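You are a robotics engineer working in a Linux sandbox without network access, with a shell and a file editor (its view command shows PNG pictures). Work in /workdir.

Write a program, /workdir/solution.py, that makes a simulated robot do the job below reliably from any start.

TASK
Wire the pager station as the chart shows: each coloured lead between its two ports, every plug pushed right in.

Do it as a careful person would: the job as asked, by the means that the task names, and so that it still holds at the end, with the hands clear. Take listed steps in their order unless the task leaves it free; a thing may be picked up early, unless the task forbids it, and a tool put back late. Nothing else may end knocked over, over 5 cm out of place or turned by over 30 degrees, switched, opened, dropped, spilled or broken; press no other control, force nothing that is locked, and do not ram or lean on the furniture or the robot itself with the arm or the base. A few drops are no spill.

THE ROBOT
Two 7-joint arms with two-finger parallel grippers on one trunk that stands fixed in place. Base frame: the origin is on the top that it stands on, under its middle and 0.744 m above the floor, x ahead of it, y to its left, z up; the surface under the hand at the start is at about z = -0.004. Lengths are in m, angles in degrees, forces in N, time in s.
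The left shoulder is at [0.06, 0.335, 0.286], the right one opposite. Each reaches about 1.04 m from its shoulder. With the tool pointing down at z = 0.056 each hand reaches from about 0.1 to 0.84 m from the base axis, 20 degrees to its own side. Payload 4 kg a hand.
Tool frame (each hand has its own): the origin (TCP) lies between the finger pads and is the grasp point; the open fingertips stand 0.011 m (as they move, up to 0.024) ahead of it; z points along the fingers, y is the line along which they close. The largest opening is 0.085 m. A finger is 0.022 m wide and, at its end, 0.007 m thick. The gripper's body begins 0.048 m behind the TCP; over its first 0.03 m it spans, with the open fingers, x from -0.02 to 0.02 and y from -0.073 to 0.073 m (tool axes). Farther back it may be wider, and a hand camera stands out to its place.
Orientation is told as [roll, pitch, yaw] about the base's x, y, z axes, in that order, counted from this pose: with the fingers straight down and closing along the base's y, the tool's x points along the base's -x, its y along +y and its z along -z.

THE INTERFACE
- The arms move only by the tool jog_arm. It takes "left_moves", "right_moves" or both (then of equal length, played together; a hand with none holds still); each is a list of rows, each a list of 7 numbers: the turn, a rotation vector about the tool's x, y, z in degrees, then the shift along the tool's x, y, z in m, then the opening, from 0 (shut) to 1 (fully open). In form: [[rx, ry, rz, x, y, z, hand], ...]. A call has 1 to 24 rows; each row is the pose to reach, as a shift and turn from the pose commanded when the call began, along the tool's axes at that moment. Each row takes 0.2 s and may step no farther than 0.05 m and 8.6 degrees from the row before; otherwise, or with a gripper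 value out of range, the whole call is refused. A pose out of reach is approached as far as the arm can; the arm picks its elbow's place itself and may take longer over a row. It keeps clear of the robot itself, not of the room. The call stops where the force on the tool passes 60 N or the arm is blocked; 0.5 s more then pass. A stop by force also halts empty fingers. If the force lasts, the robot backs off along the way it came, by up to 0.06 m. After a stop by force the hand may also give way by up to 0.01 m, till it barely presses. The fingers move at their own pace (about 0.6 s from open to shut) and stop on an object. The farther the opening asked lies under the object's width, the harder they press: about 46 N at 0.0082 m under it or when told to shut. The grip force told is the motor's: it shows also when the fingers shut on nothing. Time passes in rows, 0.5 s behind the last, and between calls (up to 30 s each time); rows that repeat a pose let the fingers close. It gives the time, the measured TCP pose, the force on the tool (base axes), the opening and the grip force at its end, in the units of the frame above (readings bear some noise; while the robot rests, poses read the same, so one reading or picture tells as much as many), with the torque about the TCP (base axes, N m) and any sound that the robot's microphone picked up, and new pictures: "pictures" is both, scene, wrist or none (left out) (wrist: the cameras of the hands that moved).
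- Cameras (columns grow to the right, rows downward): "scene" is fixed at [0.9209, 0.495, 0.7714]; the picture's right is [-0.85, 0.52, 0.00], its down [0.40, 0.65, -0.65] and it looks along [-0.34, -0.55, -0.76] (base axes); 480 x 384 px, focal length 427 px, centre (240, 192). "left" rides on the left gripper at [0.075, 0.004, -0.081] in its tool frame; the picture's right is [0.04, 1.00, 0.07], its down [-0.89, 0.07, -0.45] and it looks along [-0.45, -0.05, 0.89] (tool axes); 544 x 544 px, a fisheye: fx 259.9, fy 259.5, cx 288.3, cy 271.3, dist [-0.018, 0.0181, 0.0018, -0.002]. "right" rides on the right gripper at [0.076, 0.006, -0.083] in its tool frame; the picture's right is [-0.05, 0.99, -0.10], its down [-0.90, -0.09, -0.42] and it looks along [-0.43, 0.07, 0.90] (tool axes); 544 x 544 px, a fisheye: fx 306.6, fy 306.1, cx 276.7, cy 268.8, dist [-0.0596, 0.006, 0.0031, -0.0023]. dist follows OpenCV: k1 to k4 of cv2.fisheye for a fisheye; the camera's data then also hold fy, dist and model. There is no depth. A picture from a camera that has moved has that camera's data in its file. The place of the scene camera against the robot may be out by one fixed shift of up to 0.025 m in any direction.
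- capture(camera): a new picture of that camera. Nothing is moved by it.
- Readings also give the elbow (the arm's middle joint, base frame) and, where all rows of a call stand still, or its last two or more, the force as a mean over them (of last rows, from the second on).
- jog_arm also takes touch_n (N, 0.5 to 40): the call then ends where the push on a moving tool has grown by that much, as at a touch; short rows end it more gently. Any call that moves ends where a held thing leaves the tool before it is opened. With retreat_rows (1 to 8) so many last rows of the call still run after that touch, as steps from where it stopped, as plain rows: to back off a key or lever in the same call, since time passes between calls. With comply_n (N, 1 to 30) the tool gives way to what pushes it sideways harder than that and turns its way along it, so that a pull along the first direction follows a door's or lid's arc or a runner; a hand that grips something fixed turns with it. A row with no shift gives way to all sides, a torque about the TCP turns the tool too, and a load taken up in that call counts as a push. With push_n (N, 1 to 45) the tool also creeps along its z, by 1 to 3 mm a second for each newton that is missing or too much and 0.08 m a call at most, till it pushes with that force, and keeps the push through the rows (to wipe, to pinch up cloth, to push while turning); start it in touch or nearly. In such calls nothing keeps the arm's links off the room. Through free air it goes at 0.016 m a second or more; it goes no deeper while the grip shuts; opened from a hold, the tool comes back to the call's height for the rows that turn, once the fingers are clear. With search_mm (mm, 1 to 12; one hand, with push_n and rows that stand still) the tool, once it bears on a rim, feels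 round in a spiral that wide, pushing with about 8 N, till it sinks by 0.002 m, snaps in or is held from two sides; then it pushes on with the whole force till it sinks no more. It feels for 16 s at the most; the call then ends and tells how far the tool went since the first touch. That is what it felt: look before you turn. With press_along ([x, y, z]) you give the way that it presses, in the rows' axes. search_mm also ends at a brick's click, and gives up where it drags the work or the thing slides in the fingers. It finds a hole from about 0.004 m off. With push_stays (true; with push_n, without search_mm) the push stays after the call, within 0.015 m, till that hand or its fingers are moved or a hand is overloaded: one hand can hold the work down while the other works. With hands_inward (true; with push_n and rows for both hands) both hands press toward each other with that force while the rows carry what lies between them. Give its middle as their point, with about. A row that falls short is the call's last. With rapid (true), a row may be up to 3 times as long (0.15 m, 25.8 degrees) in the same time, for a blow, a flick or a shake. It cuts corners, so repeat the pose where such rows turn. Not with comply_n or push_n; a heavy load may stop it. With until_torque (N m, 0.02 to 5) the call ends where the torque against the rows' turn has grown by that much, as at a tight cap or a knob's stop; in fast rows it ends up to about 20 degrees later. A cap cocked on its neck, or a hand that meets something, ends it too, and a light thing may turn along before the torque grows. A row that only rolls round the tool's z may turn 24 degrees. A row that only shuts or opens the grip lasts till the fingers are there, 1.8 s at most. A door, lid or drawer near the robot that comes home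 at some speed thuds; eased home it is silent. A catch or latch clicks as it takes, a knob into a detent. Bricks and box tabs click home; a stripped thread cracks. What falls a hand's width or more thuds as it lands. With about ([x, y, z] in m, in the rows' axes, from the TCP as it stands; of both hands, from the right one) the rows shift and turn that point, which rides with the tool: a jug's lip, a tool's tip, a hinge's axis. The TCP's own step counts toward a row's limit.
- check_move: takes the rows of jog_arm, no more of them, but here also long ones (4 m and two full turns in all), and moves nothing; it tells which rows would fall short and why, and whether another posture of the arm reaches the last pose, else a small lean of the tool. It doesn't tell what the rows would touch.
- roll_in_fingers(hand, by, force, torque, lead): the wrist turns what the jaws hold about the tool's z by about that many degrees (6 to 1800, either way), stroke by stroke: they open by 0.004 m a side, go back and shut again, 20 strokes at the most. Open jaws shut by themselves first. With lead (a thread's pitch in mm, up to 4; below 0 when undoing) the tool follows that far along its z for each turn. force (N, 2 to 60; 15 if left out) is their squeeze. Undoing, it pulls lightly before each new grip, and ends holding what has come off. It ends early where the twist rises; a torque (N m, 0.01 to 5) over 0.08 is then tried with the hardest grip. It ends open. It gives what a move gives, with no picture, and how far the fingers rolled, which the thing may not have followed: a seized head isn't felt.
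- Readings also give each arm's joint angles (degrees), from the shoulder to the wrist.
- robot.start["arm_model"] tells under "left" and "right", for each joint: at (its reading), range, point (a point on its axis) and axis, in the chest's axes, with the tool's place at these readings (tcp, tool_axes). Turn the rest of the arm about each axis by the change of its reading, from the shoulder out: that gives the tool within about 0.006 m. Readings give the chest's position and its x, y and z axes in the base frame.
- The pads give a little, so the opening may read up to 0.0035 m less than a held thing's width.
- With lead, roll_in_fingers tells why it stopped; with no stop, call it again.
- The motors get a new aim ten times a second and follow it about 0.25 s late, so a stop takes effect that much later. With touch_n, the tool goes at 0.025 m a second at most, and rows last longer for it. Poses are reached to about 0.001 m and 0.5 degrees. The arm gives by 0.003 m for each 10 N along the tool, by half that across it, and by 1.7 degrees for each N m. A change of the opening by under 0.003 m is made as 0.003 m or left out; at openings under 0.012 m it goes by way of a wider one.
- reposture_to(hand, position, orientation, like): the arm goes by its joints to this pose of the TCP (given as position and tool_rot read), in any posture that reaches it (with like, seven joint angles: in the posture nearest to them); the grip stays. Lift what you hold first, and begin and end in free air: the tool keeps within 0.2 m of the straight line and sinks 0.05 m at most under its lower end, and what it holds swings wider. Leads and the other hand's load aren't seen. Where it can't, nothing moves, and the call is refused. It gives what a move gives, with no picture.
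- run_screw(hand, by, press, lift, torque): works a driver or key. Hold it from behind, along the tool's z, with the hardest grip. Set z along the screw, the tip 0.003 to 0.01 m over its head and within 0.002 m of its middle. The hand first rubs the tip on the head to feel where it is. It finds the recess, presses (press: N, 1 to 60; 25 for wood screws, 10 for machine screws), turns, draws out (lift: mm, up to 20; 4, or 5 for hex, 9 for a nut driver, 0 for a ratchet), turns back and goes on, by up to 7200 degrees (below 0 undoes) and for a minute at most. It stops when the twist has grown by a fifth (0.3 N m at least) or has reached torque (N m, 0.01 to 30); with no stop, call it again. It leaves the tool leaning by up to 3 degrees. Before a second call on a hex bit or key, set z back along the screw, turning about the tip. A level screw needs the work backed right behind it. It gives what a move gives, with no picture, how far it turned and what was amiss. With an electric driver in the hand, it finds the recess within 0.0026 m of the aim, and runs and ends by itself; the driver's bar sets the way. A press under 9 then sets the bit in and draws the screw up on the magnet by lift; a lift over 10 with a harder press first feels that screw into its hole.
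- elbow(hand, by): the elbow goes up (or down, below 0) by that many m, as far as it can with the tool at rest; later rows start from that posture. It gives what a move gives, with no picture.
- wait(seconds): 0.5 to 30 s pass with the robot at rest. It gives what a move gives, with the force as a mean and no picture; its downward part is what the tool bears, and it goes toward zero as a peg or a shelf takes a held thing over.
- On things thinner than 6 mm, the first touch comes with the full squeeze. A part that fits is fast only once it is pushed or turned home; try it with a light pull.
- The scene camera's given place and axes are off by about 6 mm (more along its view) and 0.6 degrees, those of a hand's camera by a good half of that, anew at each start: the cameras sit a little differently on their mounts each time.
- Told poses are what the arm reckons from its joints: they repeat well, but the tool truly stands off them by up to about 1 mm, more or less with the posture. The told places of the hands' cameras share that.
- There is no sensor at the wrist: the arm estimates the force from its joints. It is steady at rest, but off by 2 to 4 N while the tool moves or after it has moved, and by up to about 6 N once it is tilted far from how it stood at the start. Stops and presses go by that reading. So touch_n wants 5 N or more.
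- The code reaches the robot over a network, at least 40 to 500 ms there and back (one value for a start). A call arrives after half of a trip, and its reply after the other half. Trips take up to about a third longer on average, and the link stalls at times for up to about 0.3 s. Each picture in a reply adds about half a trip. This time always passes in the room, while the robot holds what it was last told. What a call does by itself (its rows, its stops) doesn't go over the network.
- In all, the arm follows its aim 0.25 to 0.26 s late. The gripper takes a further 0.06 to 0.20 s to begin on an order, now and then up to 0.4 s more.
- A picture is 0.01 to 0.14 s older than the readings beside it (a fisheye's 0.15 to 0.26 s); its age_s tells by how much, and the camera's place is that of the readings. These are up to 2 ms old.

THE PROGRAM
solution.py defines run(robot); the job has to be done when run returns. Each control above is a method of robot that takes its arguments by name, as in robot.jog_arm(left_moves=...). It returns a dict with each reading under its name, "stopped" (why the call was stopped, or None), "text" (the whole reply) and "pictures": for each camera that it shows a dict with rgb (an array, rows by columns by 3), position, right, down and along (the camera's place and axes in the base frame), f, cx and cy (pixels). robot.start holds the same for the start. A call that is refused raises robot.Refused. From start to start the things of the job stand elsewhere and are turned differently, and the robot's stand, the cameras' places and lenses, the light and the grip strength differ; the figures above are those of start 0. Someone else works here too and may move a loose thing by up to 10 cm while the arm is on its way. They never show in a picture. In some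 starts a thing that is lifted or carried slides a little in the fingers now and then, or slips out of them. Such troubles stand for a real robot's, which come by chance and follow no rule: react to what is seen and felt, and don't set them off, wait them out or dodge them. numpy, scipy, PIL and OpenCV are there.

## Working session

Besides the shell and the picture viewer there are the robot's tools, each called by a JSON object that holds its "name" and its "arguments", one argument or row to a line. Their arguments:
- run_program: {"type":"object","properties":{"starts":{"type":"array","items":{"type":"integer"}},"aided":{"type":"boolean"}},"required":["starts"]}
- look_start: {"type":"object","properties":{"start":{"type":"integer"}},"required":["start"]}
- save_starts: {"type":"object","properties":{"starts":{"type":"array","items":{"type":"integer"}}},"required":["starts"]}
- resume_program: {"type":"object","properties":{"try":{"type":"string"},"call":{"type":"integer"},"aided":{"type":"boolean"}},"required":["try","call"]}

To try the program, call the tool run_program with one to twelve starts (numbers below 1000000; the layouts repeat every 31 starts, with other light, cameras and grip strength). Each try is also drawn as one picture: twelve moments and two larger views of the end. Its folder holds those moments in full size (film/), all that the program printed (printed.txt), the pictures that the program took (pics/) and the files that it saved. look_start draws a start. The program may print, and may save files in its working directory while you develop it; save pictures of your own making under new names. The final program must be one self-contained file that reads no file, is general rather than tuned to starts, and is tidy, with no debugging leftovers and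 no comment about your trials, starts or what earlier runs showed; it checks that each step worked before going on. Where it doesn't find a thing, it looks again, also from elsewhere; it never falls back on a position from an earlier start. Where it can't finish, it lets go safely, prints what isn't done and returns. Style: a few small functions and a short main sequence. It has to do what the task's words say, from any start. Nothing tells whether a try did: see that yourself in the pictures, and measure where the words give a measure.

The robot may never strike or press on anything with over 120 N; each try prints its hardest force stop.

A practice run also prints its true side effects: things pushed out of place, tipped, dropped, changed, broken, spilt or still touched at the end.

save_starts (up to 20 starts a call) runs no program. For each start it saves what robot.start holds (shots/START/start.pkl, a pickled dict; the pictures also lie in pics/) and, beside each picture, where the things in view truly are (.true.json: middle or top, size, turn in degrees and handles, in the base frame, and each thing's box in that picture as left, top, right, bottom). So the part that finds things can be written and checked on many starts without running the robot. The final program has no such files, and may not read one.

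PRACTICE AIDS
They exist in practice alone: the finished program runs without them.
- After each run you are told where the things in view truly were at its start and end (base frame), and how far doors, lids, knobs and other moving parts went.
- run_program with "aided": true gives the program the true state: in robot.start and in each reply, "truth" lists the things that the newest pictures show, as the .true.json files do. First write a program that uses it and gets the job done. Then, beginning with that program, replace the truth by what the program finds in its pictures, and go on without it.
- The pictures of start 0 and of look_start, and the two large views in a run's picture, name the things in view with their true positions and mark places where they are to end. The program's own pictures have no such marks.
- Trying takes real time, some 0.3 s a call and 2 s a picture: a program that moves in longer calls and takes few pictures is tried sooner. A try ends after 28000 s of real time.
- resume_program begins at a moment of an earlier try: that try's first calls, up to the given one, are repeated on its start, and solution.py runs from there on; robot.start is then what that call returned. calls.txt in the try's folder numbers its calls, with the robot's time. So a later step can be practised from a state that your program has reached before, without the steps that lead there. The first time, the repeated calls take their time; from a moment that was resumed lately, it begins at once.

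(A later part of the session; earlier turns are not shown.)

View /workdir/dev/m.png

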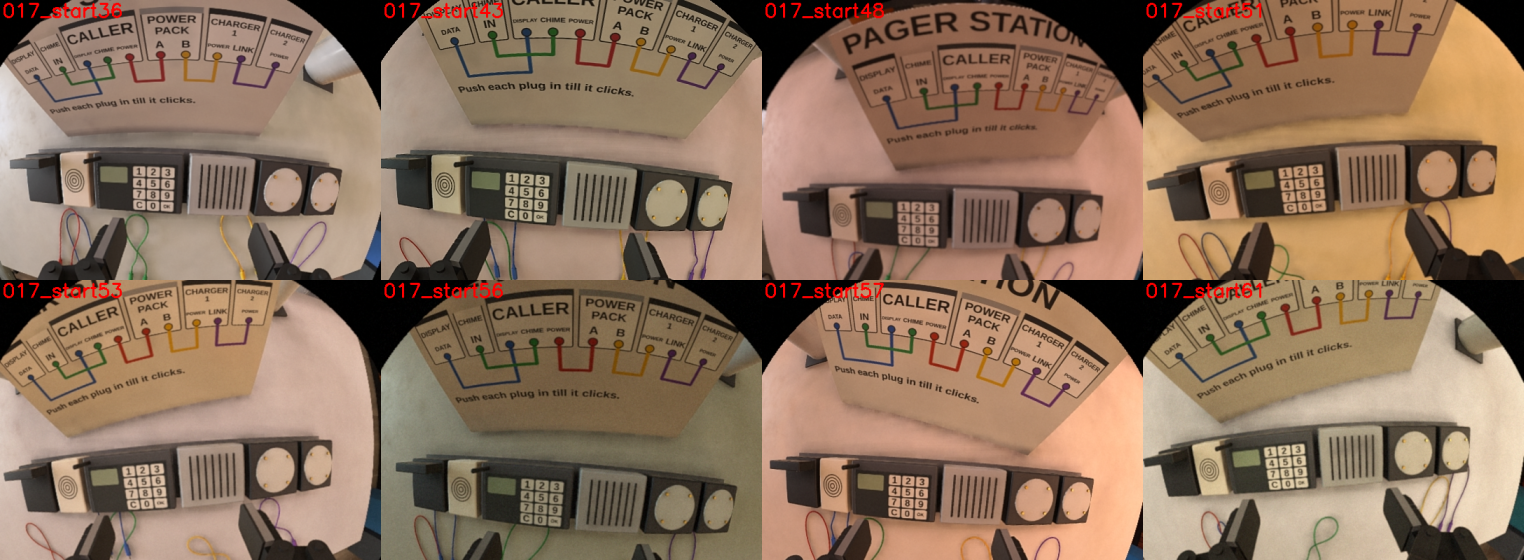

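```bash
cd /workdir && ls && wc -l src/*.py && cat src/1_head.py src/2_station.py src/3_chart.py
```

```text
dev
pics
runs
shots
solution.py
src
start0
  262 src/1_head.py
   73 src/2_station.py
   40 src/3_chart.py
   94 src/4_plug.py
  114 src/5_hand.py
  458 src/6_job.py
 1041 total
"""Wires the pager station as its chart shows.

The hands' cameras find the station, read the chart and find the plugs. One hand takes a plug
from the table and pushes it into its port while the other holds the station down.
Lengths are in m, angles in degrees, forces in N.
"""
from contextlib import suppress
from dataclasses import dataclass, replace
from itertools import product

import cv2
import numpy as np
from scipy import ndimage
from scipy.optimize import minimize
from scipy.spatial.transform import Rotation

UP = np.array([0.0, 0.0, 1.0])

# Robot
FULL_OPENING = 0.085
FINGERTIP = 0.0242          # ahead of the TCP, with the fingers nearly shut
WRIST = 0.31                # behind the TCP
EASY_REACH = 0.68           # from shoulder to wrist, with the elbow still bent
FULL_REACH = 0.715
PAD_HALF_WIDTH = 0.011
GIVE = np.array([0.0006, 0.0006, 0.0002])   # of the arm, for each newton

# Station. Its frame: x out of the front, y along the row of units, z up from the table.
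PORTS = np.array([-0.2995, -0.208, -0.136, -0.0833, -0.0306, 0.0385, 0.0922, 0.1603, 0.214, 0.2995])
PORT_HEIGHT = 0.035
JACK_PORTS = range(4)       # these take thin, long pins; the others take power plugs
STATION_HEIGHT = 0.066
STATION_DEPTH = 0.105
UNITS = ((-0.346, -0.252, 0.2), (-0.240, -0.176, 1.0), (-0.164, -0.003, 0.2),
         (0.009, 0.122, 0.7), (0.134, 0.240, 0.2), (0.252, 0.346, 0.2))   # from, to, lightness
BARE_TOPS = np.array([-0.208, -0.127, 0.03, 0.065, 0.1, 0.187, 0.299])    # no keys to press here

# Leads
COLOURS = {"red": (-42, 23, 0.36), "yellow": (23, 80, 0.34), "green": (80, 180, 0.23),
           "blue": (180, 243, 0.29), "purple": (243, 318, 0.22)}    # hue from, to, least saturation
PLUG_HALF_LENGTH = 0.0143   # of the coloured body
PLUG_RADIUS = 0.0057

# Handling
ROUNDS = 45                 # of looking at the table and then handling one plug
SURVEY_PLACES = ((0.10, 0.22), (0.14, 0.27), (0.12, 0.16))      # ahead of the station, aside
CARRY_HEIGHT = 0.1          # of the TCP over the table
HANGING_HEIGHT = 0.49       # at which a whole lead hangs free
PLUG_OPENING = 0.021        # of the fingers around a plug
GRIP_PLACES = (-0.003, -0.025, 0.013)   # along the plug from the middle of its body, the best first
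HOLD_DOWN_FORCE = 42
SEARCH_FORCE = 23
SEATING_FORCES = (28, 32)
ROCKING = (0, 0, 0, 0, 0, 0, 0, 2, 4, 6, 3, 0, -2, -4, -2, 0)
SAG = 2.5                   # by which the push tips the plug
TOUCH = 8
CORD_FORCE = 11             # the most that a carried lead may pull
FREEING_FORCE = 25          # the same for one that is caught under the station
UNPLUGGING_FORCE = 38


class Setback(Exception):
    """A step did not work out; the table has to be looked at again."""


# ---------------------------------------------------------------- geometry

def unit(vector):
    return vector / max(np.linalg.norm(vector), 1e-9)


def turn(rotation_vector):
    return Rotation.from_rotvec(rotation_vector, degrees=True).as_matrix()


def heading(yaw, pitch=0.0):
    yaw, pitch = np.radians([yaw, pitch])
    return np.array([np.cos(yaw) * np.cos(pitch), np.sin(yaw) * np.cos(pitch), np.sin(pitch)])


def yaw_of(vector):
    return np.degrees(np.arctan2(vector[1], vector[0]))


def wrap(angle, lowest=-180.0):
    return (angle - lowest) % 360 + lowest


def swing(start, end):
    """The rotation vector that turns one direction into another by the shortest way."""
    normal = np.cross(start, end)
    return unit(normal) * np.degrees(np.arctan2(np.linalg.norm(normal), start @ end))


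def attitude(yaw, lean=(0.0, 0.0, 0.0)):
    """Tool axes: fingers down and camera looking towards yaw, then turned by lean."""
    return turn(lean) @ turn(yaw * UP) @ np.diag([-1.0, 1.0, -1.0])


def yaw_and_lean(axes):
    lean = swing(-UP, axes[:, 2])
    return yaw_of(-turn(-lean) @ axes[:, 0]), lean


def grid(xs, ys, zs):
    return np.stack(np.meshgrid(xs, ys, zs, indexing="ij"), axis=-1).squeeze()


def maximise(score, start, steps):
    """Local search; returns the best parameters and their score."""
    start, steps = np.asarray(start, float), np.asarray(steps, float)
    simplex = np.vstack([np.zeros(len(start)), np.eye(len(start))])
    for size in (1.0, -0.5):
        best = minimize(lambda x: -score(start + x * steps), simplex[0], method="Nelder-Mead",
                        options={"initial_simplex": size * simplex, "xatol": 0.02, "fatol": 1e-4})
        start = start + best.x * steps
    return start, -best.fun


@dataclass
class Station:
    origin: np.ndarray
    yaw: float
    scale: float = 1.0

    def at(self, points):
        return self.origin + self.scale * np.asarray(points) @ turn(self.yaw * UP).T

    def local(self, points):
        return (points - self.origin) @ turn(self.yaw * UP) / self.scale

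    def port(self, index):
        return self.at([0, PORTS[index], PORT_HEIGHT])

    @property
    def outward(self):
        return heading(self.yaw)

    @property
    def along(self):
        return heading(self.yaw + 90)


@dataclass
class Plug:
    colour: str
    centre: np.ndarray      # of the coloured body
    axis: np.ndarray        # towards the pin

    def at(self, points):
        side = unit(np.cross(UP, self.axis))
        return self.centre + np.asarray(points) @ [self.axis, side, np.cross(self.axis, side)]

    @property
    def front(self):
        return self.centre + PLUG_HALF_LENGTH * self.axis


# ---------------------------------------------------------------- pictures

class View:
    """A picture from a hand's camera."""

    def __init__(self, picture, hand):
        self.lens = picture
        self.position = picture["position"] + hand.axes @ hand.camera_shift
        self.axes = np.column_stack([picture[name] for name in ("right", "down", "along")])
        rgb = np.float32(picture["rgb"])
        self.grey = rgb.mean(axis=2)
        self.visible = self._lens_circle()
        self._hide_gripper(hand)
        self.colours = colour_masks(rgb, self.visible > 0, self._lens_circle() > self.visible)
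        self.leads = sum(self.colours.values())

    def pixels(self, points):
        lens, ray = self.lens, (points - self.position) @ self.axes
        off_axis = np.maximum(np.hypot(ray[..., 0], ray[..., 1]), 1e-9)
        angle = np.minimum(np.arctan2(off_axis, ray[..., 2]), 1.4)
        radius = angle * np.polyval([*lens["dist"][::-1], 1.0], angle ** 2)
        return (ray[..., :2] * (radius / off_axis)[..., None] * (lens["f"], lens["fy"])
                + (lens["cx"], lens["cy"]))

    def sample(self, image, points):
        return values_at(image, self.pixels(points))

    def hide(self, corners):
        cv2.fillConvexPoly(self.visible, cv2.convexHull(np.int32(self.pixels(corners.reshape(-1, 3)))), 0)

    def _lens_circle(self):
        middle = int(self.lens["cx"]), int(self.lens["cy"])
        rim = self.pixels(self.position + self.axes @ heading(0, 32))
        return cv2.circle(np.zeros_like(self.grey), middle, int(np.linalg.norm(rim - middle)), 1, -1)

    def _hide_gripper(self, hand):
        pad, tip = hand.width / 2, FINGERTIP - 0.013 * (hand.width / FULL_OPENING) ** 2
        parts = (grid([-0.012, 0.012], [pad - 0.001, pad + 0.016], [tip - 0.04, tip + 0.002]),
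                 grid([-0.018, 0.018], [pad, pad + 0.04], [tip - 0.06, tip - 0.036]),
                 grid([-0.02, 0.025], [0.005, 0.04, 0.075], [-0.07, -0.04]),
                 grid([-0.04, 0.04], [0.0, 0.04, 0.08], [-0.08, -0.052]))
        for part in parts:
            for side in (-1, 1):
                self.hide(hand.position + part * (1, side, 1) @ hand.axes.T)


def values_at(image, pixels):
    return ndimage.map_coordinates(image, [pixels[..., 1], pixels[..., 0]], order=1)


def typical(pixels, low, high):
    """The mean colour of the pixels between two percentiles of brightness."""
    ranked = pixels[pixels.sum(axis=1).argsort()]
    return ranked[len(ranked) * low // 100:len(ranked) * high // 100].mean(axis=0)


def balanced(rgb, visible, gripper):
    """Hue, saturation and value, with the light background as white and the gripper as grey."""
    def measure(white):
        level = dark.mean() / white.mean(axis=-1, keepdims=True)
        even = np.maximum(level + (rgb - dark) * (1 - level) / np.maximum(white - dark, 1), 0)
        hue, saturation, value = cv2.split(cv2.cvtColor(np.float32(even), cv2.COLOR_RGB2HSV))
        return hue, saturation * value / (value + 0.15), value

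    white, dark = typical(rgb[visible], 65, 85), typical(rgb[gripper], 10, 35)
    _, saturation, value = measure(white)
    plain = (visible & (saturation < 0.25) & (value > 0.5))[::4, ::4, None]
    tint = ((ndimage.gaussian_filter(rgb[::4, ::4] * plain, (6, 6, 0)) + 0.02 * white)
            / (ndimage.gaussian_filter(np.float32(plain), (6, 6, 0)) + 0.02))
    return measure(cv2.resize(tint, visible.shape[::-1]))


def colour_masks(rgb, visible, gripper):
    """For each lead colour, how surely each pixel has it, from 0 to 1."""
    hue, saturation, _ = balanced(cv2.GaussianBlur(rgb, (0, 0), 0.6), visible, gripper)
    return {colour: np.clip(0.5 + (saturation - least) / 0.16, 0, 1) * (wrap(hue, low) < high)
            for colour, (low, high, least) in COLOURS.items()}


def camera_shift(view, hand):
    """How far the camera truly sits from its told place, by the outline of the open pads."""
    corner = np.radians(np.linspace(0, 90, 5))
    x = np.r_[0.006 + 0.005 * np.cos(corner[2:]), np.linspace(0.004, -0.004, 5),
              -0.006 - 0.005 * np.sin(corner), np.full(10, -0.011)]
    z = np.r_[0.006 + 0.005 * np.sin(corner[2:]), np.full(5, 0.011),
              0.006 + 0.005 * np.cos(corner), np.linspace(0.003, -0.022, 10)]
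    brightness = np.log(view.grey + 20)

    def contrast(shift, reach):
        steps = []
        for side in (-1, 1):
            outline = np.column_stack([x, np.full(len(x), side * hand.width / 2), z])
            edge = view.pixels(hand.position + (outline - shift[..., None, :]) @ hand.axes.T)
            across = np.gradient(edge, axis=-2)[..., ::-1] * (-side, side)
            across *= reach / np.linalg.norm(across, axis=-1, keepdims=True)
            steps.append(values_at(brightness, edge + across) - values_at(brightness, edge - across))
        return np.mean(steps, axis=(0, -1))

    shifts = grid(*[np.linspace(-0.009, 0.009, 19)] * 3).reshape(-1, 3)
    rough = shifts[contrast(shifts, 2.0).argmax()]
    shift, sharpness = maximise(lambda shift: contrast(shift, 1.0), rough, [0.001] * 3)
    return shift if sharpness > 0.2 else None


# ---------------------------------------------------------------- finding the station

def station_top(step):
    """Points on the station's top and how light each is."""
    points = grid(np.arange(-STATION_DEPTH + 0.002, -0.002, step), np.arange(-0.344, 0.344, step),
                  STATION_HEIGHT)
    x, y = points[..., 0], points[..., 1]
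    lightness = np.full(x.shape, 0.2, np.float32)
    for low, high, value in UNITS:
        lightness[(y > low) & (y < high)] = value
    keypad = (abs(y + 0.0525) < 0.0365) & (abs(x + 0.043) < 0.039)
    vents = (abs(y - 0.065) < 0.042) & (abs(x + 0.052) < 0.038)
    discs = (np.hypot(x + 0.052, y - 0.187) < 0.042) | (np.hypot(x + 0.052, y - 0.299) < 0.042)
    lightness[keypad], lightness[vents], lightness[discs] = 0.8, 0.55, 1.0
    return points, lightness


def correlation(first, second, weight):
    (first_spread, joint), (_, second_spread) = np.cov(first.ravel(), second.ravel(),
                                                       aweights=weight.ravel() + 1e-9)
    return joint / np.sqrt(first_spread * second_spread + 1e-9)


def search_station(views):
    """The station's rough place, from a top view of the whole table."""
    points, lightness = station_top(0.005)
    area = grid(np.arange(-0.25, 0.2, 0.005), np.arange(-0.7, 0.7, 0.005), STATION_HEIGHT)
    found = []
    for yaw in range(-36, 37, 3):
        frame = Station(np.array([0.47, 0.0, 0.0]), yaw)
        plane = frame.at(area)
        weights = [view.sample(view.visible, plane) + 1e-6 for view in views]
        greys = [view.sample(view.grey / view.grey.mean(), plane) for view in views]
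        top = np.float32(np.average(greys, axis=0, weights=weights))
        _, match, _, (column, row) = cv2.minMaxLoc(cv2.matchTemplate(top, lightness, cv2.TM_CCOEFF_NORMED))
        found.append((match, Station(frame.at(area[row, column] - points[0, 0]), yaw)))
    return max(found, key=lambda entry: entry[0])[1]


def find_station(views, table):
    """The station as the views show it, or None."""
    points, lightness = station_top(0.002)

    def station_of(x, y, yaw, scale):
        return Station(np.array([x, y, table]), yaw, scale)

    def likeness(parameters):
        top = station_of(*parameters).at(points)
        return np.mean([correlation(view.sample(view.grey, top), lightness, view.sample(view.visible, top))
                        for view in views])

    rough = search_station(views)
    best, match = maximise(likeness, [*rough.origin[:2], rough.yaw, 1.0], [0.005, 0.005, 1.5, 0.02])
    return station_of(*best) if match > 0.65 and abs(best[3] - 1) < 0.12 else None


def find_port(view, station, index):
    """The mouth of a free port near where the station's place puts it, or None."""
    step = 0.0003
    face = next(value for low, high, value in UNITS if low < PORTS[index] < high)
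    radius = np.linalg.norm(grid(0, *[np.arange(-33, 34) * step] * 2), axis=-1)
    hole = 0.002 if index in JACK_PORTS else 0.003
    pattern = np.select([radius < hole, radius < 0.0075], [0.05, 0.65], face)
    pattern = cv2.GaussianBlur(np.float32(pattern), (0, 0), 2)
    plane = station.at(grid(0, *[np.arange(-70, 71) * step] * 2) + (0, PORTS[index], PORT_HEIGHT))
    matches = cv2.matchTemplate(view.sample(view.grey, plane), pattern, cv2.TM_CCOEFF_NORMED)
    _, match, _, (column, row) = cv2.minMaxLoc(matches)
    if match < 0.6:
        return None
    ray = plane[row + 33, column + 33] - view.position
    return view.position + ray * (station.port(index)[2] - view.position[2]) / ray[2]


# ---------------------------------------------------------------- reading the chart

def mean_over(image, shape):
    return cv2.filter2D(image, -1, np.float32(shape / shape.sum()), borderType=cv2.BORDER_CONSTANT)


def peaks(score, count, spacing):
    """The highest places of a map, as (row, column), at least spacing cells apart."""
    score, found = score.copy(), []
    for _ in range(count):
        row, column = np.unravel_index(score.argmax(), score.shape)
        found.append((row, column))
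        cv2.circle(score, (int(column), int(row)), spacing, -9, -1)
    return found


def chart_colours(view, station):
    """The colour for each port, or None. The chart draws the ports as a row of dots, in the
    station's own order and spacing, and each lead as a line that hangs from two of them."""
    slope = station.at([-0.26, 0, 0.16]), heading(station.yaw + 180, 65), station.along
    cells = grid(np.arange(-0.18, 0.18, 0.001), np.arange(-0.4, 0.4, 0.001), 0)[..., :2]
    pixels = view.pixels(slope[0] + cells @ slope[1:])
    up, side = np.mgrid[-24:25, -24:25]
    radius = np.hypot(up, side)
    dots = []
    for colour, mask in view.colours.items():
        chart = values_at(mask * view.visible, pixels)
        dot = mean_over(chart, radius < 3)
        line = mean_over(cv2.dilate(chart, np.ones((1, 11))), (side == 0) & (up < -6))
        around = mean_over(chart, (abs(radius - 11) < 2) & (up > -5))
        above = mean_over(cv2.dilate(chart, np.ones((1, 11))), (side == 0) & (abs(up - 11) < 3))
        score = np.minimum(dot, 2 * line) - 4 * around - above
        dots += [(column, row, score[row, column], colour) for row, column in peaks(score, 2, 20)]
    columns, rows, scores, colours = zip(*sorted(dots))
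    pitch = (columns[-1] - columns[0]) / (len(PORTS) - 1)
    off_row = rows - np.polyval(np.polyfit(PORTS, rows, 2), PORTS)
    off_place = columns - np.polyval(np.polyfit(PORTS, columns, 2), PORTS)
    return colours if min(scores) > 0.2 and np.hypot(off_row, off_place).max() < 0.15 * pitch else None
```

```bash
cd /workdir && cat src/4_plug.py src/5_hand.py
```

```text
# ---------------------------------------------------------------- finding plugs

def outline_match(view, plug, scale):
    """From 0 to 1, how well the colour's edge in the picture follows this plug's outline."""
    sight = unit(plug.centre - view.position)
    side = unit(np.cross(sight, plug.axis))
    near = np.cross(side, plug.axis) * np.sign(sight @ plug.axis)
    radius, half = scale * PLUG_RADIUS, scale * PLUG_HALF_LENGTH
    angles = np.radians(np.linspace(-70, 70, 10))[:, None]
    rim = half * plug.axis + 0.92 * radius * (np.sin(angles) * side + np.cos(angles) * near)
    flank = np.linspace(-half, half, 10)[1:-1, None] * plug.axis
    taper = np.linspace(0.004, 0.009, 3)[:, None]
    edges = [(rim, plug.axis), (-rim[[0, 1, -2, -1]], -plug.axis)]
    for way in (side, -side):
        edges += [(flank + radius * way, way),
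                  (-(half + taper) * plug.axis + scale * (0.004 - 0.17 * taper) * way, way)]
    points = plug.centre + np.vstack([edge for edge, _ in edges])
    outward = np.vstack([np.broadcast_to(way, edge.shape) for edge, way in edges])
    offsets = np.array([-0.0014, -0.0005, 0.0005, 0.0014])
    seen = view.sample(view.colours[plug.colour], points + offsets[:, None, None] * outward)
    return seen[:2].mean() - seen[2:].mean()


def spot_plugs(view, colour, middle, extent):
    """The plugs of one colour that lie about level with middle and within extent of it."""
    step = 0.0015
    plane = middle + grid(np.arange(-extent[0], extent[0], step), np.arange(-extent[1], extent[1], step), 0)
    mask = view.colours[colour] * view.visible
    top = view.sample(mask, plane)
    thickness = cv2.GaussianBlur(top, (0, 0), 3) - cv2.GaussianBlur(top, (0, 0), 12)
    body = grid(np.linspace(-0.012, 0.012, 7), [-0.0035, 0, 0.0035], 0).reshape(-1, 3)
    tail = grid(np.linspace(-0.028, -0.017, 5), 0, 0)
    ahead = grid([0.02, 0.023, 0.026], [-0.002, 0, 0.002], 0).reshape(-1, 3)
    beside = grid(np.linspace(-0.016, 0.016, 7), [-0.009, 0.009], 0).reshape(-1, 3)
    parts = ((body, 1.0), (tail, 0.3), (ahead, -0.3), (beside, -0.7))
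    found = []
    for cell in peaks(thickness, 6, 8):
        if thickness[cell] < 0.3:
            break
        centres = plane[cell] + grid(*[np.arange(-6, 7) * step] * 2, 0).reshape(-1, 1, 3)
        yaws = np.arange(0, 360, 10)
        turns = turn(yaws[:, None] * UP).transpose(0, 2, 1)[:, None]
        scores = sum(weight * view.sample(mask, centres + part @ turns).mean(axis=-1)
                     for part, weight in parts)
        which_yaw, which_centre = np.unravel_index(scores.argmax(), scores.shape)
        found.append((scores.max(), Plug(colour, centres[which_centre, 0], heading(yaws[which_yaw]))))
    return [(score, plug) for score, plug in found if score > 0.85]


def best_apart(scored, count):
    """The best of the scored plugs, each taken once."""
    plugs = []
    for _, plug in sorted(scored, key=lambda entry: -entry[0]):
        if all(np.linalg.norm(plug.centre - other.centre) > 0.02 for other in plugs):
            plugs.append(plug)
    return plugs[:count]


def fit_plug(views, guesses, scale):
    """The plug that fits the views best, starting from the best of the guesses, and how well it fits."""
    def match(plug):
        return np.mean([outline_match(view, plug, scale) for view in views])

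    def plug_of(x, y, z, yaw, pitch):
        return Plug(guess.colour, np.array([x, y, z]), heading(yaw, pitch))

    guess = max(guesses, key=match)
    start = [*guess.centre, yaw_of(guess.axis), np.degrees(np.arcsin(guess.axis[2]))]
    best, fit = maximise(lambda pose: match(plug_of(*pose)), start, [0.001, 0.001, 0.0015, 4, 4])
    return plug_of(*best), fit


def locate_plug(views, rough, station):
    """A plug's place, height and slope from two close views, and how well they fit."""
    fits = [(rough, 0.0)]
    heights = station.origin[2] + PLUG_RADIUS + np.arange(0, 0.055, 0.0025)
    for view in views:
        for seen in best_apart(spot_plugs(view, rough.colour, rough.centre, (0.05, 0.05)), 2):
            sight = view.position - seen.centre
            centres = seen.centre + np.outer((heights - seen.centre[2]) / sight[2], sight)
            for way in (1, -1):
                guesses = [Plug(rough.colour, centre, way * unit(seen.axis + slope * unit(sight)))
                           for centre in centres for slope in (0, -0.4, 0.4)]
                fits.append(fit_plug(views, guesses, station.scale))
    return max(fits[1:] or fits, key=lambda fit: fit[1] - 5 * np.hypot(*(fit[0].centre - rough.centre)[:2]))


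def clutter(view, plug, along):
    """How much of the room for the fingers is taken by leads, for a grip at this place on the plug."""
    room = grid(along + np.linspace(-0.013, 0.013, 27), np.linspace(-0.02, 0.02, 41), -0.002)
    itself = view.sample(view.colours[plug.colour], plug.at(room)) * (abs(room[..., 1]) < 0.009)
    return (view.sample(view.leads, plug.at(room)) - itself).mean()


# ---------------------------------------------------------------- moving

class Hand:
    """One arm with its gripper and camera."""

    def __init__(self, robot, side):
        self.robot, self.side = robot, side
        self.sign = 1 if side == "left" else -1
        self.shoulder = np.array([0.06, 0.335 * self.sign, 0.286])
        self.camera_shift = np.zeros(3)
        self.table = 0.0
        self.held = None        # the plug between the fingers, in the tool's frame
        self.sounds = ""
        self._read(robot.start)
        self.opening = min(self.width, FULL_OPENING)

    def _read(self, reply):
        self.position = np.array(reply[self.side + "_position"])
        angles = Rotation.from_euler("xyz", reply[self.side + "_tool_rot"], degrees=True)
        self.axes = angles.as_matrix() @ attitude(0)
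        self.force = np.array(reply[self.side + "_wrist_force"])
        self.width = reply[self.side + "_width"]
        self.last_joint = reply[self.side + "_joint angles"][6]
        self.sounds += str(reply.get("heard") or "")

    def heard(self, sound):
        """Whether this sound came during the hand's moves since it was last asked for."""
        came, self.sounds = sound in self.sounds, self.sounds.replace(sound, "")
        return came

    @property
    def upright(self):
        """The tool's axes without their lean."""
        return attitude(yaw_and_lean(self.axes)[0])

    @property
    def plug(self):
        """The held plug in the base frame."""
        return Plug(self.held.colour, self.position + self.axes @ self.held.centre, self.axes @ self.held.axis)

    def over(self, place, height):
        return np.array([place[0], place[1], self.table + height])

    def jog(self, poses, **options):
        """Runs through poses (position, axes), counted from the last reading."""
        rows = [[*Rotation.from_matrix(self.axes.T @ axes).as_rotvec(degrees=True),
                 *(position - self.position) @ self.axes, self.opening / FULL_OPENING]
                for position, axes in poses]
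        reply = self.robot.jog_arm(**{self.side + "_moves": np.array(rows).tolist()}, **options)
        self._read(reply)
        return reply

    def shift(self, by, rows=1, **options):
        return self.jog([(self.position + by * (row + 1) / rows, self.axes) for row in range(rows)],
                        **options)

    def grip(self, opening):
        self.opening = opening
        self.shift(0 * UP)

    def relax(self, free):
        """Gives way until the force is back at its free reading."""
        self.shift(GIVE * (self.force - free), rows=2)

    def withdraw(self):
        """Backs off along the fingers to well above the station."""
        rise = self.table + 0.18 - self.position[2]
        if rise > 0.01:
            self.shift(rise * self.axes[:, 2] / self.axes[2, 2], rows=6)

    def look(self):
        return View(self.shift(0 * UP, pictures="wrist")["pictures"][self.side], self)

    def reaching(self, position, axes):
        """The axes, leaning no more than it takes to keep the wrist within reach."""
        leans = grid(np.arange(-40, 41, 2), np.arange(-50, 51, 2), 0).reshape(-1, 3)
        leaning = axes @ turn(leans)
        reach = np.linalg.norm(position - WRIST * leaning[:, :, 2] - self.shoulder, axis=1)
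        strain = 300 * np.maximum(reach, EASY_REACH) + 5000 * np.maximum(reach, FULL_REACH)
        return leaning[np.argmin(abs(leans) @ (3, 1, 0) + strain)]

    def _path(self, position, axes, step):
        """A straight path that turns the way round which the last joint has room for."""
        (yaw, lean), (end_yaw, end_lean) = yaw_and_lean(self.axes), yaw_and_lean(axes)
        bearing, end_bearing = yaw_of(self.position - self.shoulder), yaw_of(position - self.shoulder)
        joint = wrap(180 - self.sign * (yaw - bearing), self.last_joint - 180)
        end_joint = 180 - self.sign * (end_yaw - end_bearing)
        nearest = wrap(end_joint, joint - 180)
        end_joint = nearest if abs(nearest - joint) < 25 else wrap(end_joint, -165)
        spin = end_bearing - bearing - self.sign * (end_joint - joint)
        rows = 1 + int(max(np.linalg.norm(position - self.position) / step,
                           (abs(spin) + np.linalg.norm(end_lean - lean)) / 7.5))
        return [(self.position + part * (position - self.position),
                 attitude(yaw + part * spin, lean + part * (end_lean - lean)))
                for part in np.arange(1, rows + 1) / rows]

    def reach(self, position, axes, step=0.04, within=0.004, **options):
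        """Goes to a pose and corrects what is left over; tells whether it got there."""
        for _ in range(5):
            stopped = self.jog(self._path(position, axes, step)[:24], **options)["stopped"]
            miss = np.linalg.norm(position - self.position)
            twist = np.degrees(Rotation.from_matrix(self.axes.T @ axes).magnitude())
            if stopped or (miss < within and twist < 1.5):
                break
        return miss < max(within, 0.005) and twist < 3

    def move(self, position, axes, **options):
        if not self.reach(position, axes, **options):
            raise Setback(f"the {self.side} hand did not get to its place")

    def hover(self, position, axes, **options):
        self.move(position, self.reaching(position, axes), **options)
```

```bash
cd /workdir && sed -n 1,330p src/6_job.py
```

```text
# ---------------------------------------------------------------- looking at the table

class Bench:
    """The two hands, and what their cameras have told of the table."""

    def __init__(self, robot):
        self.hands = self.left, self.right = Hand(robot, "left"), Hand(robot, "right")
        self.station = self.chart = None
        self.views = []
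        self.seated = set()     # ports whose plug is pushed home
        self.laid = {}          # for each lead that was lifted clear, where its far end was laid
        self.tried = []         # places where plugs were sought since the last one was seated

    def other(self, hand):
        return self.left if hand is self.right else self.right

    def hand_for(self, port):
        return self.left if PORTS[port] > 0.06 else self.right

    def open_ports(self, colour=None):
        return [port for port in range(len(PORTS))
                if port not in self.seated and (not colour or colour == self.chart[port])]

    def tries(self, plug):
        return sum(np.linalg.norm(plug.centre - place) < 0.02 for place in self.tried)

    def make_room(self, hand, place):
        """Sends the other hand aside if it is near the place where this one is going."""
        other = self.other(hand)
        if other.sign * (other.position[1] - place[1]) < 0.27:
            other.withdraw()
            other.hover(np.array([0.45, place[1] + 0.34 * other.sign, 0.26]), attitude(180))

    def survey(self):
        """Both hands look down at the table and find the station."""
        frame = self.station or Station(np.array([0.44, 0.0, 0.0]), 0.0)
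        for ahead, aside in np.roll(SURVEY_PLACES, -len(self.tried), axis=0):
            for hand in sorted(self.hands, key=lambda hand: hand.sign * frame.local(hand.position)[1]):
                hand.hover(frame.at([ahead, aside * hand.sign, 0.27]),
                           attitude(frame.yaw + 180, -8 * frame.along))
                hand.opening = FULL_OPENING
            self.views = [hand.look() for hand in self.hands]
            station = find_station(self.views, (self.left.table + self.right.table) / 2)
            if station:
                self.station = station
                return
        raise Setback("the station is not to be seen")

    def free_spot(self, near, hands, colour=None):
        """A place on the table near another, in easy reach, and clear of leads of other colours."""
        step = 0.002
        area = self.station.at(grid(np.arange(0.04, 0.27, step), np.arange(-0.45, 0.45, step), 0))
        taken = np.max([view.sample((view.leads - view.colours.get(colour, 0)) * view.visible, area)
                        for view in self.views], axis=0) > 0.3
        if colour in self.laid:
            taken |= np.linalg.norm(area - self.laid[colour], axis=-1) < 0.04
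        room = ndimage.distance_transform_edt(np.pad(~taken, 1), step)[1:-1, 1:-1]
        way = np.linalg.norm(area - near, axis=-1)
        stretch = sum(np.maximum(np.linalg.norm((area - hand.shoulder)[..., :2], axis=-1), 0.65)
                      for hand in hands)
        return area[peaks(np.minimum(room, 0.06) - 1.5 * way ** 2 - stretch, 1, 1)[0]]

    def calibrate(self, hand):
        """Finds how the hand's camera sits, and the table's height by touch."""
        station, axes = self.station, attitude(self.station.yaw + 180)
        for ahead in (0.18, 0.22, 0.15):
            hand.hover(station.at([ahead, 0.2 * hand.sign, 0.09]), axes)
            shift = camera_shift(hand.look(), hand)
            if shift is not None:
                hand.camera_shift = hand.camera_shift + shift
                break
        spot = self.free_spot(station.at([0.14, 0.18 * hand.sign, 0]), [hand])
        self.make_room(hand, spot)
        hand.move(spot + CARRY_HEIGHT * UP, axes)
        hand.opening = 0
        hand.move(spot + 0.05 * UP, axes)
        if not hand.shift(-0.048 * UP, rows=24, touch_n=6)["stopped"]:
            raise Setback("the table was not felt")
        hand.table = hand.position[2] - FINGERTIP
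        hand.withdraw()

    def read_chart(self):
        station = self.station
        hand = self.left if station.origin[1] > 0 else self.right
        hand.opening = FULL_OPENING
        self.make_room(hand, station.origin)
        for ahead, aside, lean in ((-0.07, 0, 15), (-0.03, 0.04, 15), (-0.08, 0.02, 8)):
            hand.move(station.at([ahead, aside * hand.sign, 0.28]),
                      attitude(station.yaw, lean * station.along))
            self.chart = chart_colours(hand.look(), station)
            if self.chart:
                return
        raise Setback("the chart cannot be read")

    def in_port(self, port):
        """The plug that belongs in this port, as it sits there."""
        outward = self.station.outward
        return Plug(self.chart[port], self.station.port(port) + PLUG_HALF_LENGTH * outward, -outward)

    def port_of(self, plug):
        """The port that this plug sticks in, or None."""
        return next((port for port in range(len(PORTS)) if plug.axis @ self.station.outward < -0.9
                     and np.linalg.norm(plug.centre - self.in_port(port).centre) < 0.013), None)

    def filled(self, port):
        """From 0 to 1, how much of the right plug is seen in this port."""
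        plug, body = self.in_port(port), grid(np.linspace(-0.011, 0.005, 6), [-0.003, 0, 0.003], 0)
        return max(view.sample(view.colours[plug.colour], plug.at(body + (0, aside, 0))).mean()
                   for view in [self.nearest_view(plug)] for aside in (-0.003, 0, 0.003))

    def nearest_view(self, plug):
        return min(self.views, key=lambda view: np.linalg.norm(view.position - plug.centre))

    def check_seated(self):
        """Strikes off plugs that have left their ports; after a pop, each has to be pressed again."""
        if any([hand.heard("pop") for hand in self.hands]):
            log('POP')
            self.seated.clear()
        log('filled', [round(float(self.filled(port)), 2) for port in range(10)])
        self.seated = {port for port in self.seated if self.filled(port) > 0.35}

    def without_seated(self, view, but=None):
        for port in self.seated - {but}:
            view.hide(self.in_port(port).at(grid([-0.024, 0.05], [-0.008, 0.008], [-0.004, 0.004])))
        return view

    def loose_plugs(self, colour):
        middle = self.station.at([0.2, 0, PLUG_RADIUS])
        found = [(score - 0.5 * np.linalg.norm(plug.centre - view.position), plug) for view in self.views
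                 for score, plug in spot_plugs(view, colour, middle, (0.33, 0.62))]
        return best_apart(found, len(self.open_ports(colour)))

    def effort(self, plug, port):
        """Low for a plug that lies free; leads near the station go before others can cover them."""
        ahead, aside, _ = self.station.local(plug.centre)
        return (10 * clutter(self.nearest_view(plug), plug, GRIP_PLACES[0]) + 3 * ahead
                + 0.5 * abs(aside - PORTS[port]) + 0.5 * self.tries(plug) - (plug.colour in self.laid))

    def choices(self, colours):
        """Each loose plug of these colours that is in sight, with each port that it may go to."""
        behind = self.station.at(grid([-0.6, -0.3, -0.02], np.linspace(-0.35, 0.35, 5), 0))
        for view in self.views:
            self.without_seated(view).hide(behind)
        return [(plug, port) for colour in filter(self.open_ports, colours)
                for plug in self.loose_plugs(colour) for port in self.open_ports(colour)]

    def choose(self):
        """The plug that is best taken next, and its port. A lead is finished before another is begun;
        if its loose end cannot be had, it is taken again by its plugged end."""
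        for port in self.open_ports():
            if self.filled(port) > 0.65 and self.tries(self.in_port(port)) < 3:
                return self.in_port(port), port
        begun = [port for port in self.seated
                 if self.open_ports(self.chart[port]) and self.tries(self.in_port(port)) < 3]
        choices = self.choices([self.chart[port] for port in begun] or COLOURS)
        hopeless = self.tried and all(self.tries(plug) >= 3 for plug, _ in choices)
        if begun and (hopeless or len(self.tried) >= 5):
            return self.in_port(begun[0]), begun[0]
        if not choices:
            self.tried.append(self.station.origin)
            raise Setback("no plug for the open ports is to be seen")
        return min(choices, key=lambda choice: self.effort(*choice))

    def examine(self, hand, rough):
        """Looks at a plug from close by; returns it as it lies, how well that fits, and the top view."""
        roomy = self.station.at([0.17, 0.3 * hand.sign, 0])
        beside = min(rough.at([[-0.005, 0.1, 0.09], [-0.005, -0.1, 0.09]]),
                     key=lambda place: np.linalg.norm(place - roomy))
        views = []
        for place in (beside, rough.at([-0.005, 0, 0.09])):
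            hand.hover(place, attitude(yaw_of(rough.axis)))
            views.append(self.without_seated(hand.look(), but=self.port_of(rough)))
        plug, fit = locate_plug(views, rough, self.station)
        log('fit', plug, fit)
        if fit < 0.37:
            raise Setback(f"the {plug.colour} plug is not where it was")
        height = PLUG_RADIUS if self.port_of(plug) is None else self.station.scale * PORT_HEIGHT
        if plug.centre[2] < hand.table + height + 0.0015 and abs(plug.axis[2]) < 0.11:
            plug = Plug(plug.colour, hand.over(plug.centre, height), heading(yaw_of(plug.axis)))
        return plug, fit, views[1]


# ---------------------------------------------------------------- holding the station

def touch_station(hand, station, beside, ahead, height, way):
    """Brings the shut fingertips against a bare part of the station, to this hand's side of a place."""
    aside = min(BARE_TOPS, key=lambda y: abs(y - beside) + (hand.sign * (y - beside) < 0.105))
    if hand.sign * (aside - beside) < 0.105:
        raise Setback("there is no room to hold the station")
    axes = attitude(station.yaw + 180, -20 * hand.sign * station.outward)
    near = station.at([ahead, aside, height]) - FINGERTIP * axes[:, 2] - 0.015 * way
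    hand.opening = 0
    hand.move(hand.over(near + 0.03 * hand.sign * station.along, 0.18), axes)
    hand.move(near, axes, step=0.025)
    if not hand.shift(0.027 * way, rows=9, touch_n=TOUCH)["stopped"]:
        raise Setback("the station was not felt")
    log('touch', (hand.position - near - 0.015 * way) * 1000, hand.force)


def hold_down(hand, station, port):
    touch_station(hand, station, PORTS[port], -0.035, STATION_HEIGHT, -UP)
    hand.shift(0 * UP, rows=5, push_n=HOLD_DOWN_FORCE, push_stays=True,
               press_along=(-UP @ hand.axes).tolist())


def hold_back(hand, station, beside):
    touch_station(hand, station, beside, PAD_HALF_WIDTH, STATION_HEIGHT - 0.015, -station.outward)


# ---------------------------------------------------------------- handling leads

def grasp(hand, plug, along):
    """Takes the plug at a place along it; notes how it lies in the tool's frame."""
    yaw = yaw_of(plug.axis)
    point = plug.at([along, 0, 0])
    axes = hand.reaching(point + 0.02 * UP, attitude(yaw, swing(heading(yaw), plug.axis)))
    position = point - (FINGERTIP - 0.006) * axes[:, 2]
    lowest = position[2] - abs(axes[2]) @ (PAD_HALF_WIDTH, PLUG_OPENING / 2 + 0.007, FINGERTIP)
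    position = position + max(hand.table + 0.001 - lowest, 0) * UP
    hand.opening = PLUG_OPENING
    hand.move(position + 0.075 * UP, axes)
    hand.move(position + 0.02 * UP, axes, within=0.001, touch_n=TOUCH)
    hand.move(position, axes, step=0.004, within=0.0035, touch_n=TOUCH)
    miss = hand.position - position
    hand.grip(0)
    centre, axis = (plug.centre - hand.position) @ hand.axes, plug.axis @ hand.axes
    hand.held = Plug(plug.colour, centre * (1, 0, 1), unit(axis * (1, 0, 1)))
    log('grasp', along, hand.held, hand.width, (miss * 1000).round(1))
    check_grip(hand)


def check_grip(hand):
    if abs(hand.width - 2 * PLUG_RADIUS) > 0.0018:
        raise Setback(f"the {hand.held.colour} plug is not properly between the fingers")


def check_slide(hand, view, scale):
    """Makes sure by a picture that the plug still lies in the fingers as it was taken."""
    check_grip(hand)
    plug = hand.plug
    (slide, _), match = maximise(lambda by: outline_match(view, replace(plug, centre=plug.at([*by, 0])), scale),
                                 [0, 0], [0.002, 0.0005])
    log('slide', slide * 1000, match)
    if match < 0.33 or abs(slide) > 0.0035:
        raise Setback(f"the {plug.colour} plug has slid in the fingers")


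def squarely_held(plug):
    """Whether this grip can push the plug home."""
    return -0.011 < plug.centre[0] < 0.0015 and plug.centre[2] < 0.0215 and abs(plug.axis[2]) < 0.15


def let_go(hand):
    hand.grip(PLUG_OPENING + 0.006)
    hand.held = None


def lift_clear(bench, hand):
    """Lifts a lead by its plug till it hangs free. One that is caught under the station is drawn out
    while the other hand holds the station back."""
    station, helper = bench.station, bench.other(hand)
    aside = station.local(hand.position)[1]
    aloft = station.at([0.15, aside, HANGING_HEIGHT])
    if not hand.reach(aloft, hand.reaching(aloft, hand.upright), touch_n=TOUCH):
        log('caught', station.local(hand.position), hand.force)
        check_grip(hand)
        hold_back(helper, station, aside - 0.02 * hand.sign)
        in_line = attitude(station.yaw, -30 * station.along)
        for place in (station.at([0.2, aside, 0.135]), station.at([0.32, aside, 0.21]), aloft):
            hand.hover(place, in_line, within=0.02, touch_n=FREEING_FORCE)
            log('pulled', hand.force)
        helper.shift(0.015 * station.outward)
    check_grip(hand)


def lay_out(bench, hand, port):
    """Lowers a hanging lead so that its far plug comes to lie on a free spot."""
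    station, colour = bench.station, hand.held.colour
    far_port = max(bench.open_ports(colour), key=lambda other: abs(other - port))
    spot = bench.free_spot(station.at([0.2, PORTS[port], 0]), {hand, bench.hand_for(far_port)}, colour)
    bench.laid[colour] = spot
    log('spot', station.local(spot))
    for place in (hand.position, spot, station.port(port)):
        bench.make_room(hand, place)
    for place in (hand.over(spot - 0.04 * station.outward, HANGING_HEIGHT),
                  station.at([0.06, PORTS[port], 0.25]), station.at([0.06, PORTS[port], CARRY_HEIGHT])):
        hand.hover(place, attitude(station.yaw + 180), step=0.015)


def carry(bench, hand, place, axes):
    """Takes the plug over a place, slowly, so that a caught cord is felt."""
    hand.move(hand.over(hand.position, CARRY_HEIGHT), hand.axes, touch_n=CORD_FORCE)
    bench.make_room(hand, place)
    hand.hover(hand.over(place, CARRY_HEIGHT), axes, touch_n=CORD_FORCE)


def put_down(bench, hand):
    """Lays the held plug on a free spot near its port, or as near to that as its cord allows."""
    if hand.width > 0.002 and bench.port_of(hand.plug) is None:
        own = bench.hand_for(bench.chart.index(hand.held.colour))
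        spot = bench.free_spot(hand.over(hand.position, 0), {hand, own}, hand.held.colour)
        log('put down', bench.station.local(spot))
        hand.relax(0)
        with suppress(Setback):
            carry(bench, hand, spot, hand.upright)
        hand.relax(0)
        hand.reach(hand.over(hand.position, FINGERTIP + 0.004), hand.axes, touch_n=TOUCH)
    let_go(hand)


def stand_back(bench):
    """Empties the hands and lifts them clear."""
    for hand in sorted(bench.hands, key=lambda hand: hand.held is not None):
        if hand.held:
            put_down(bench, hand)
        hand.withdraw()


# ---------------------------------------------------------------- plugging

def pose_for(hand, station, front, sag=SAG):
    """The hand's pose that holds its plug square to the station, with the body's front there."""
    level = turn(swing(hand.held.axis, np.array([-1.0, 0, 0])))
    axes = attitude(station.yaw + 180, sag * station.along) @ level
    return front - axes @ hand.held.front, axes


def sight_port(hand, station, port):
    """Looks past the held plug at the port; returns the port's mouth."""
    for aside in (0.06, -0.06, 0.075):
```

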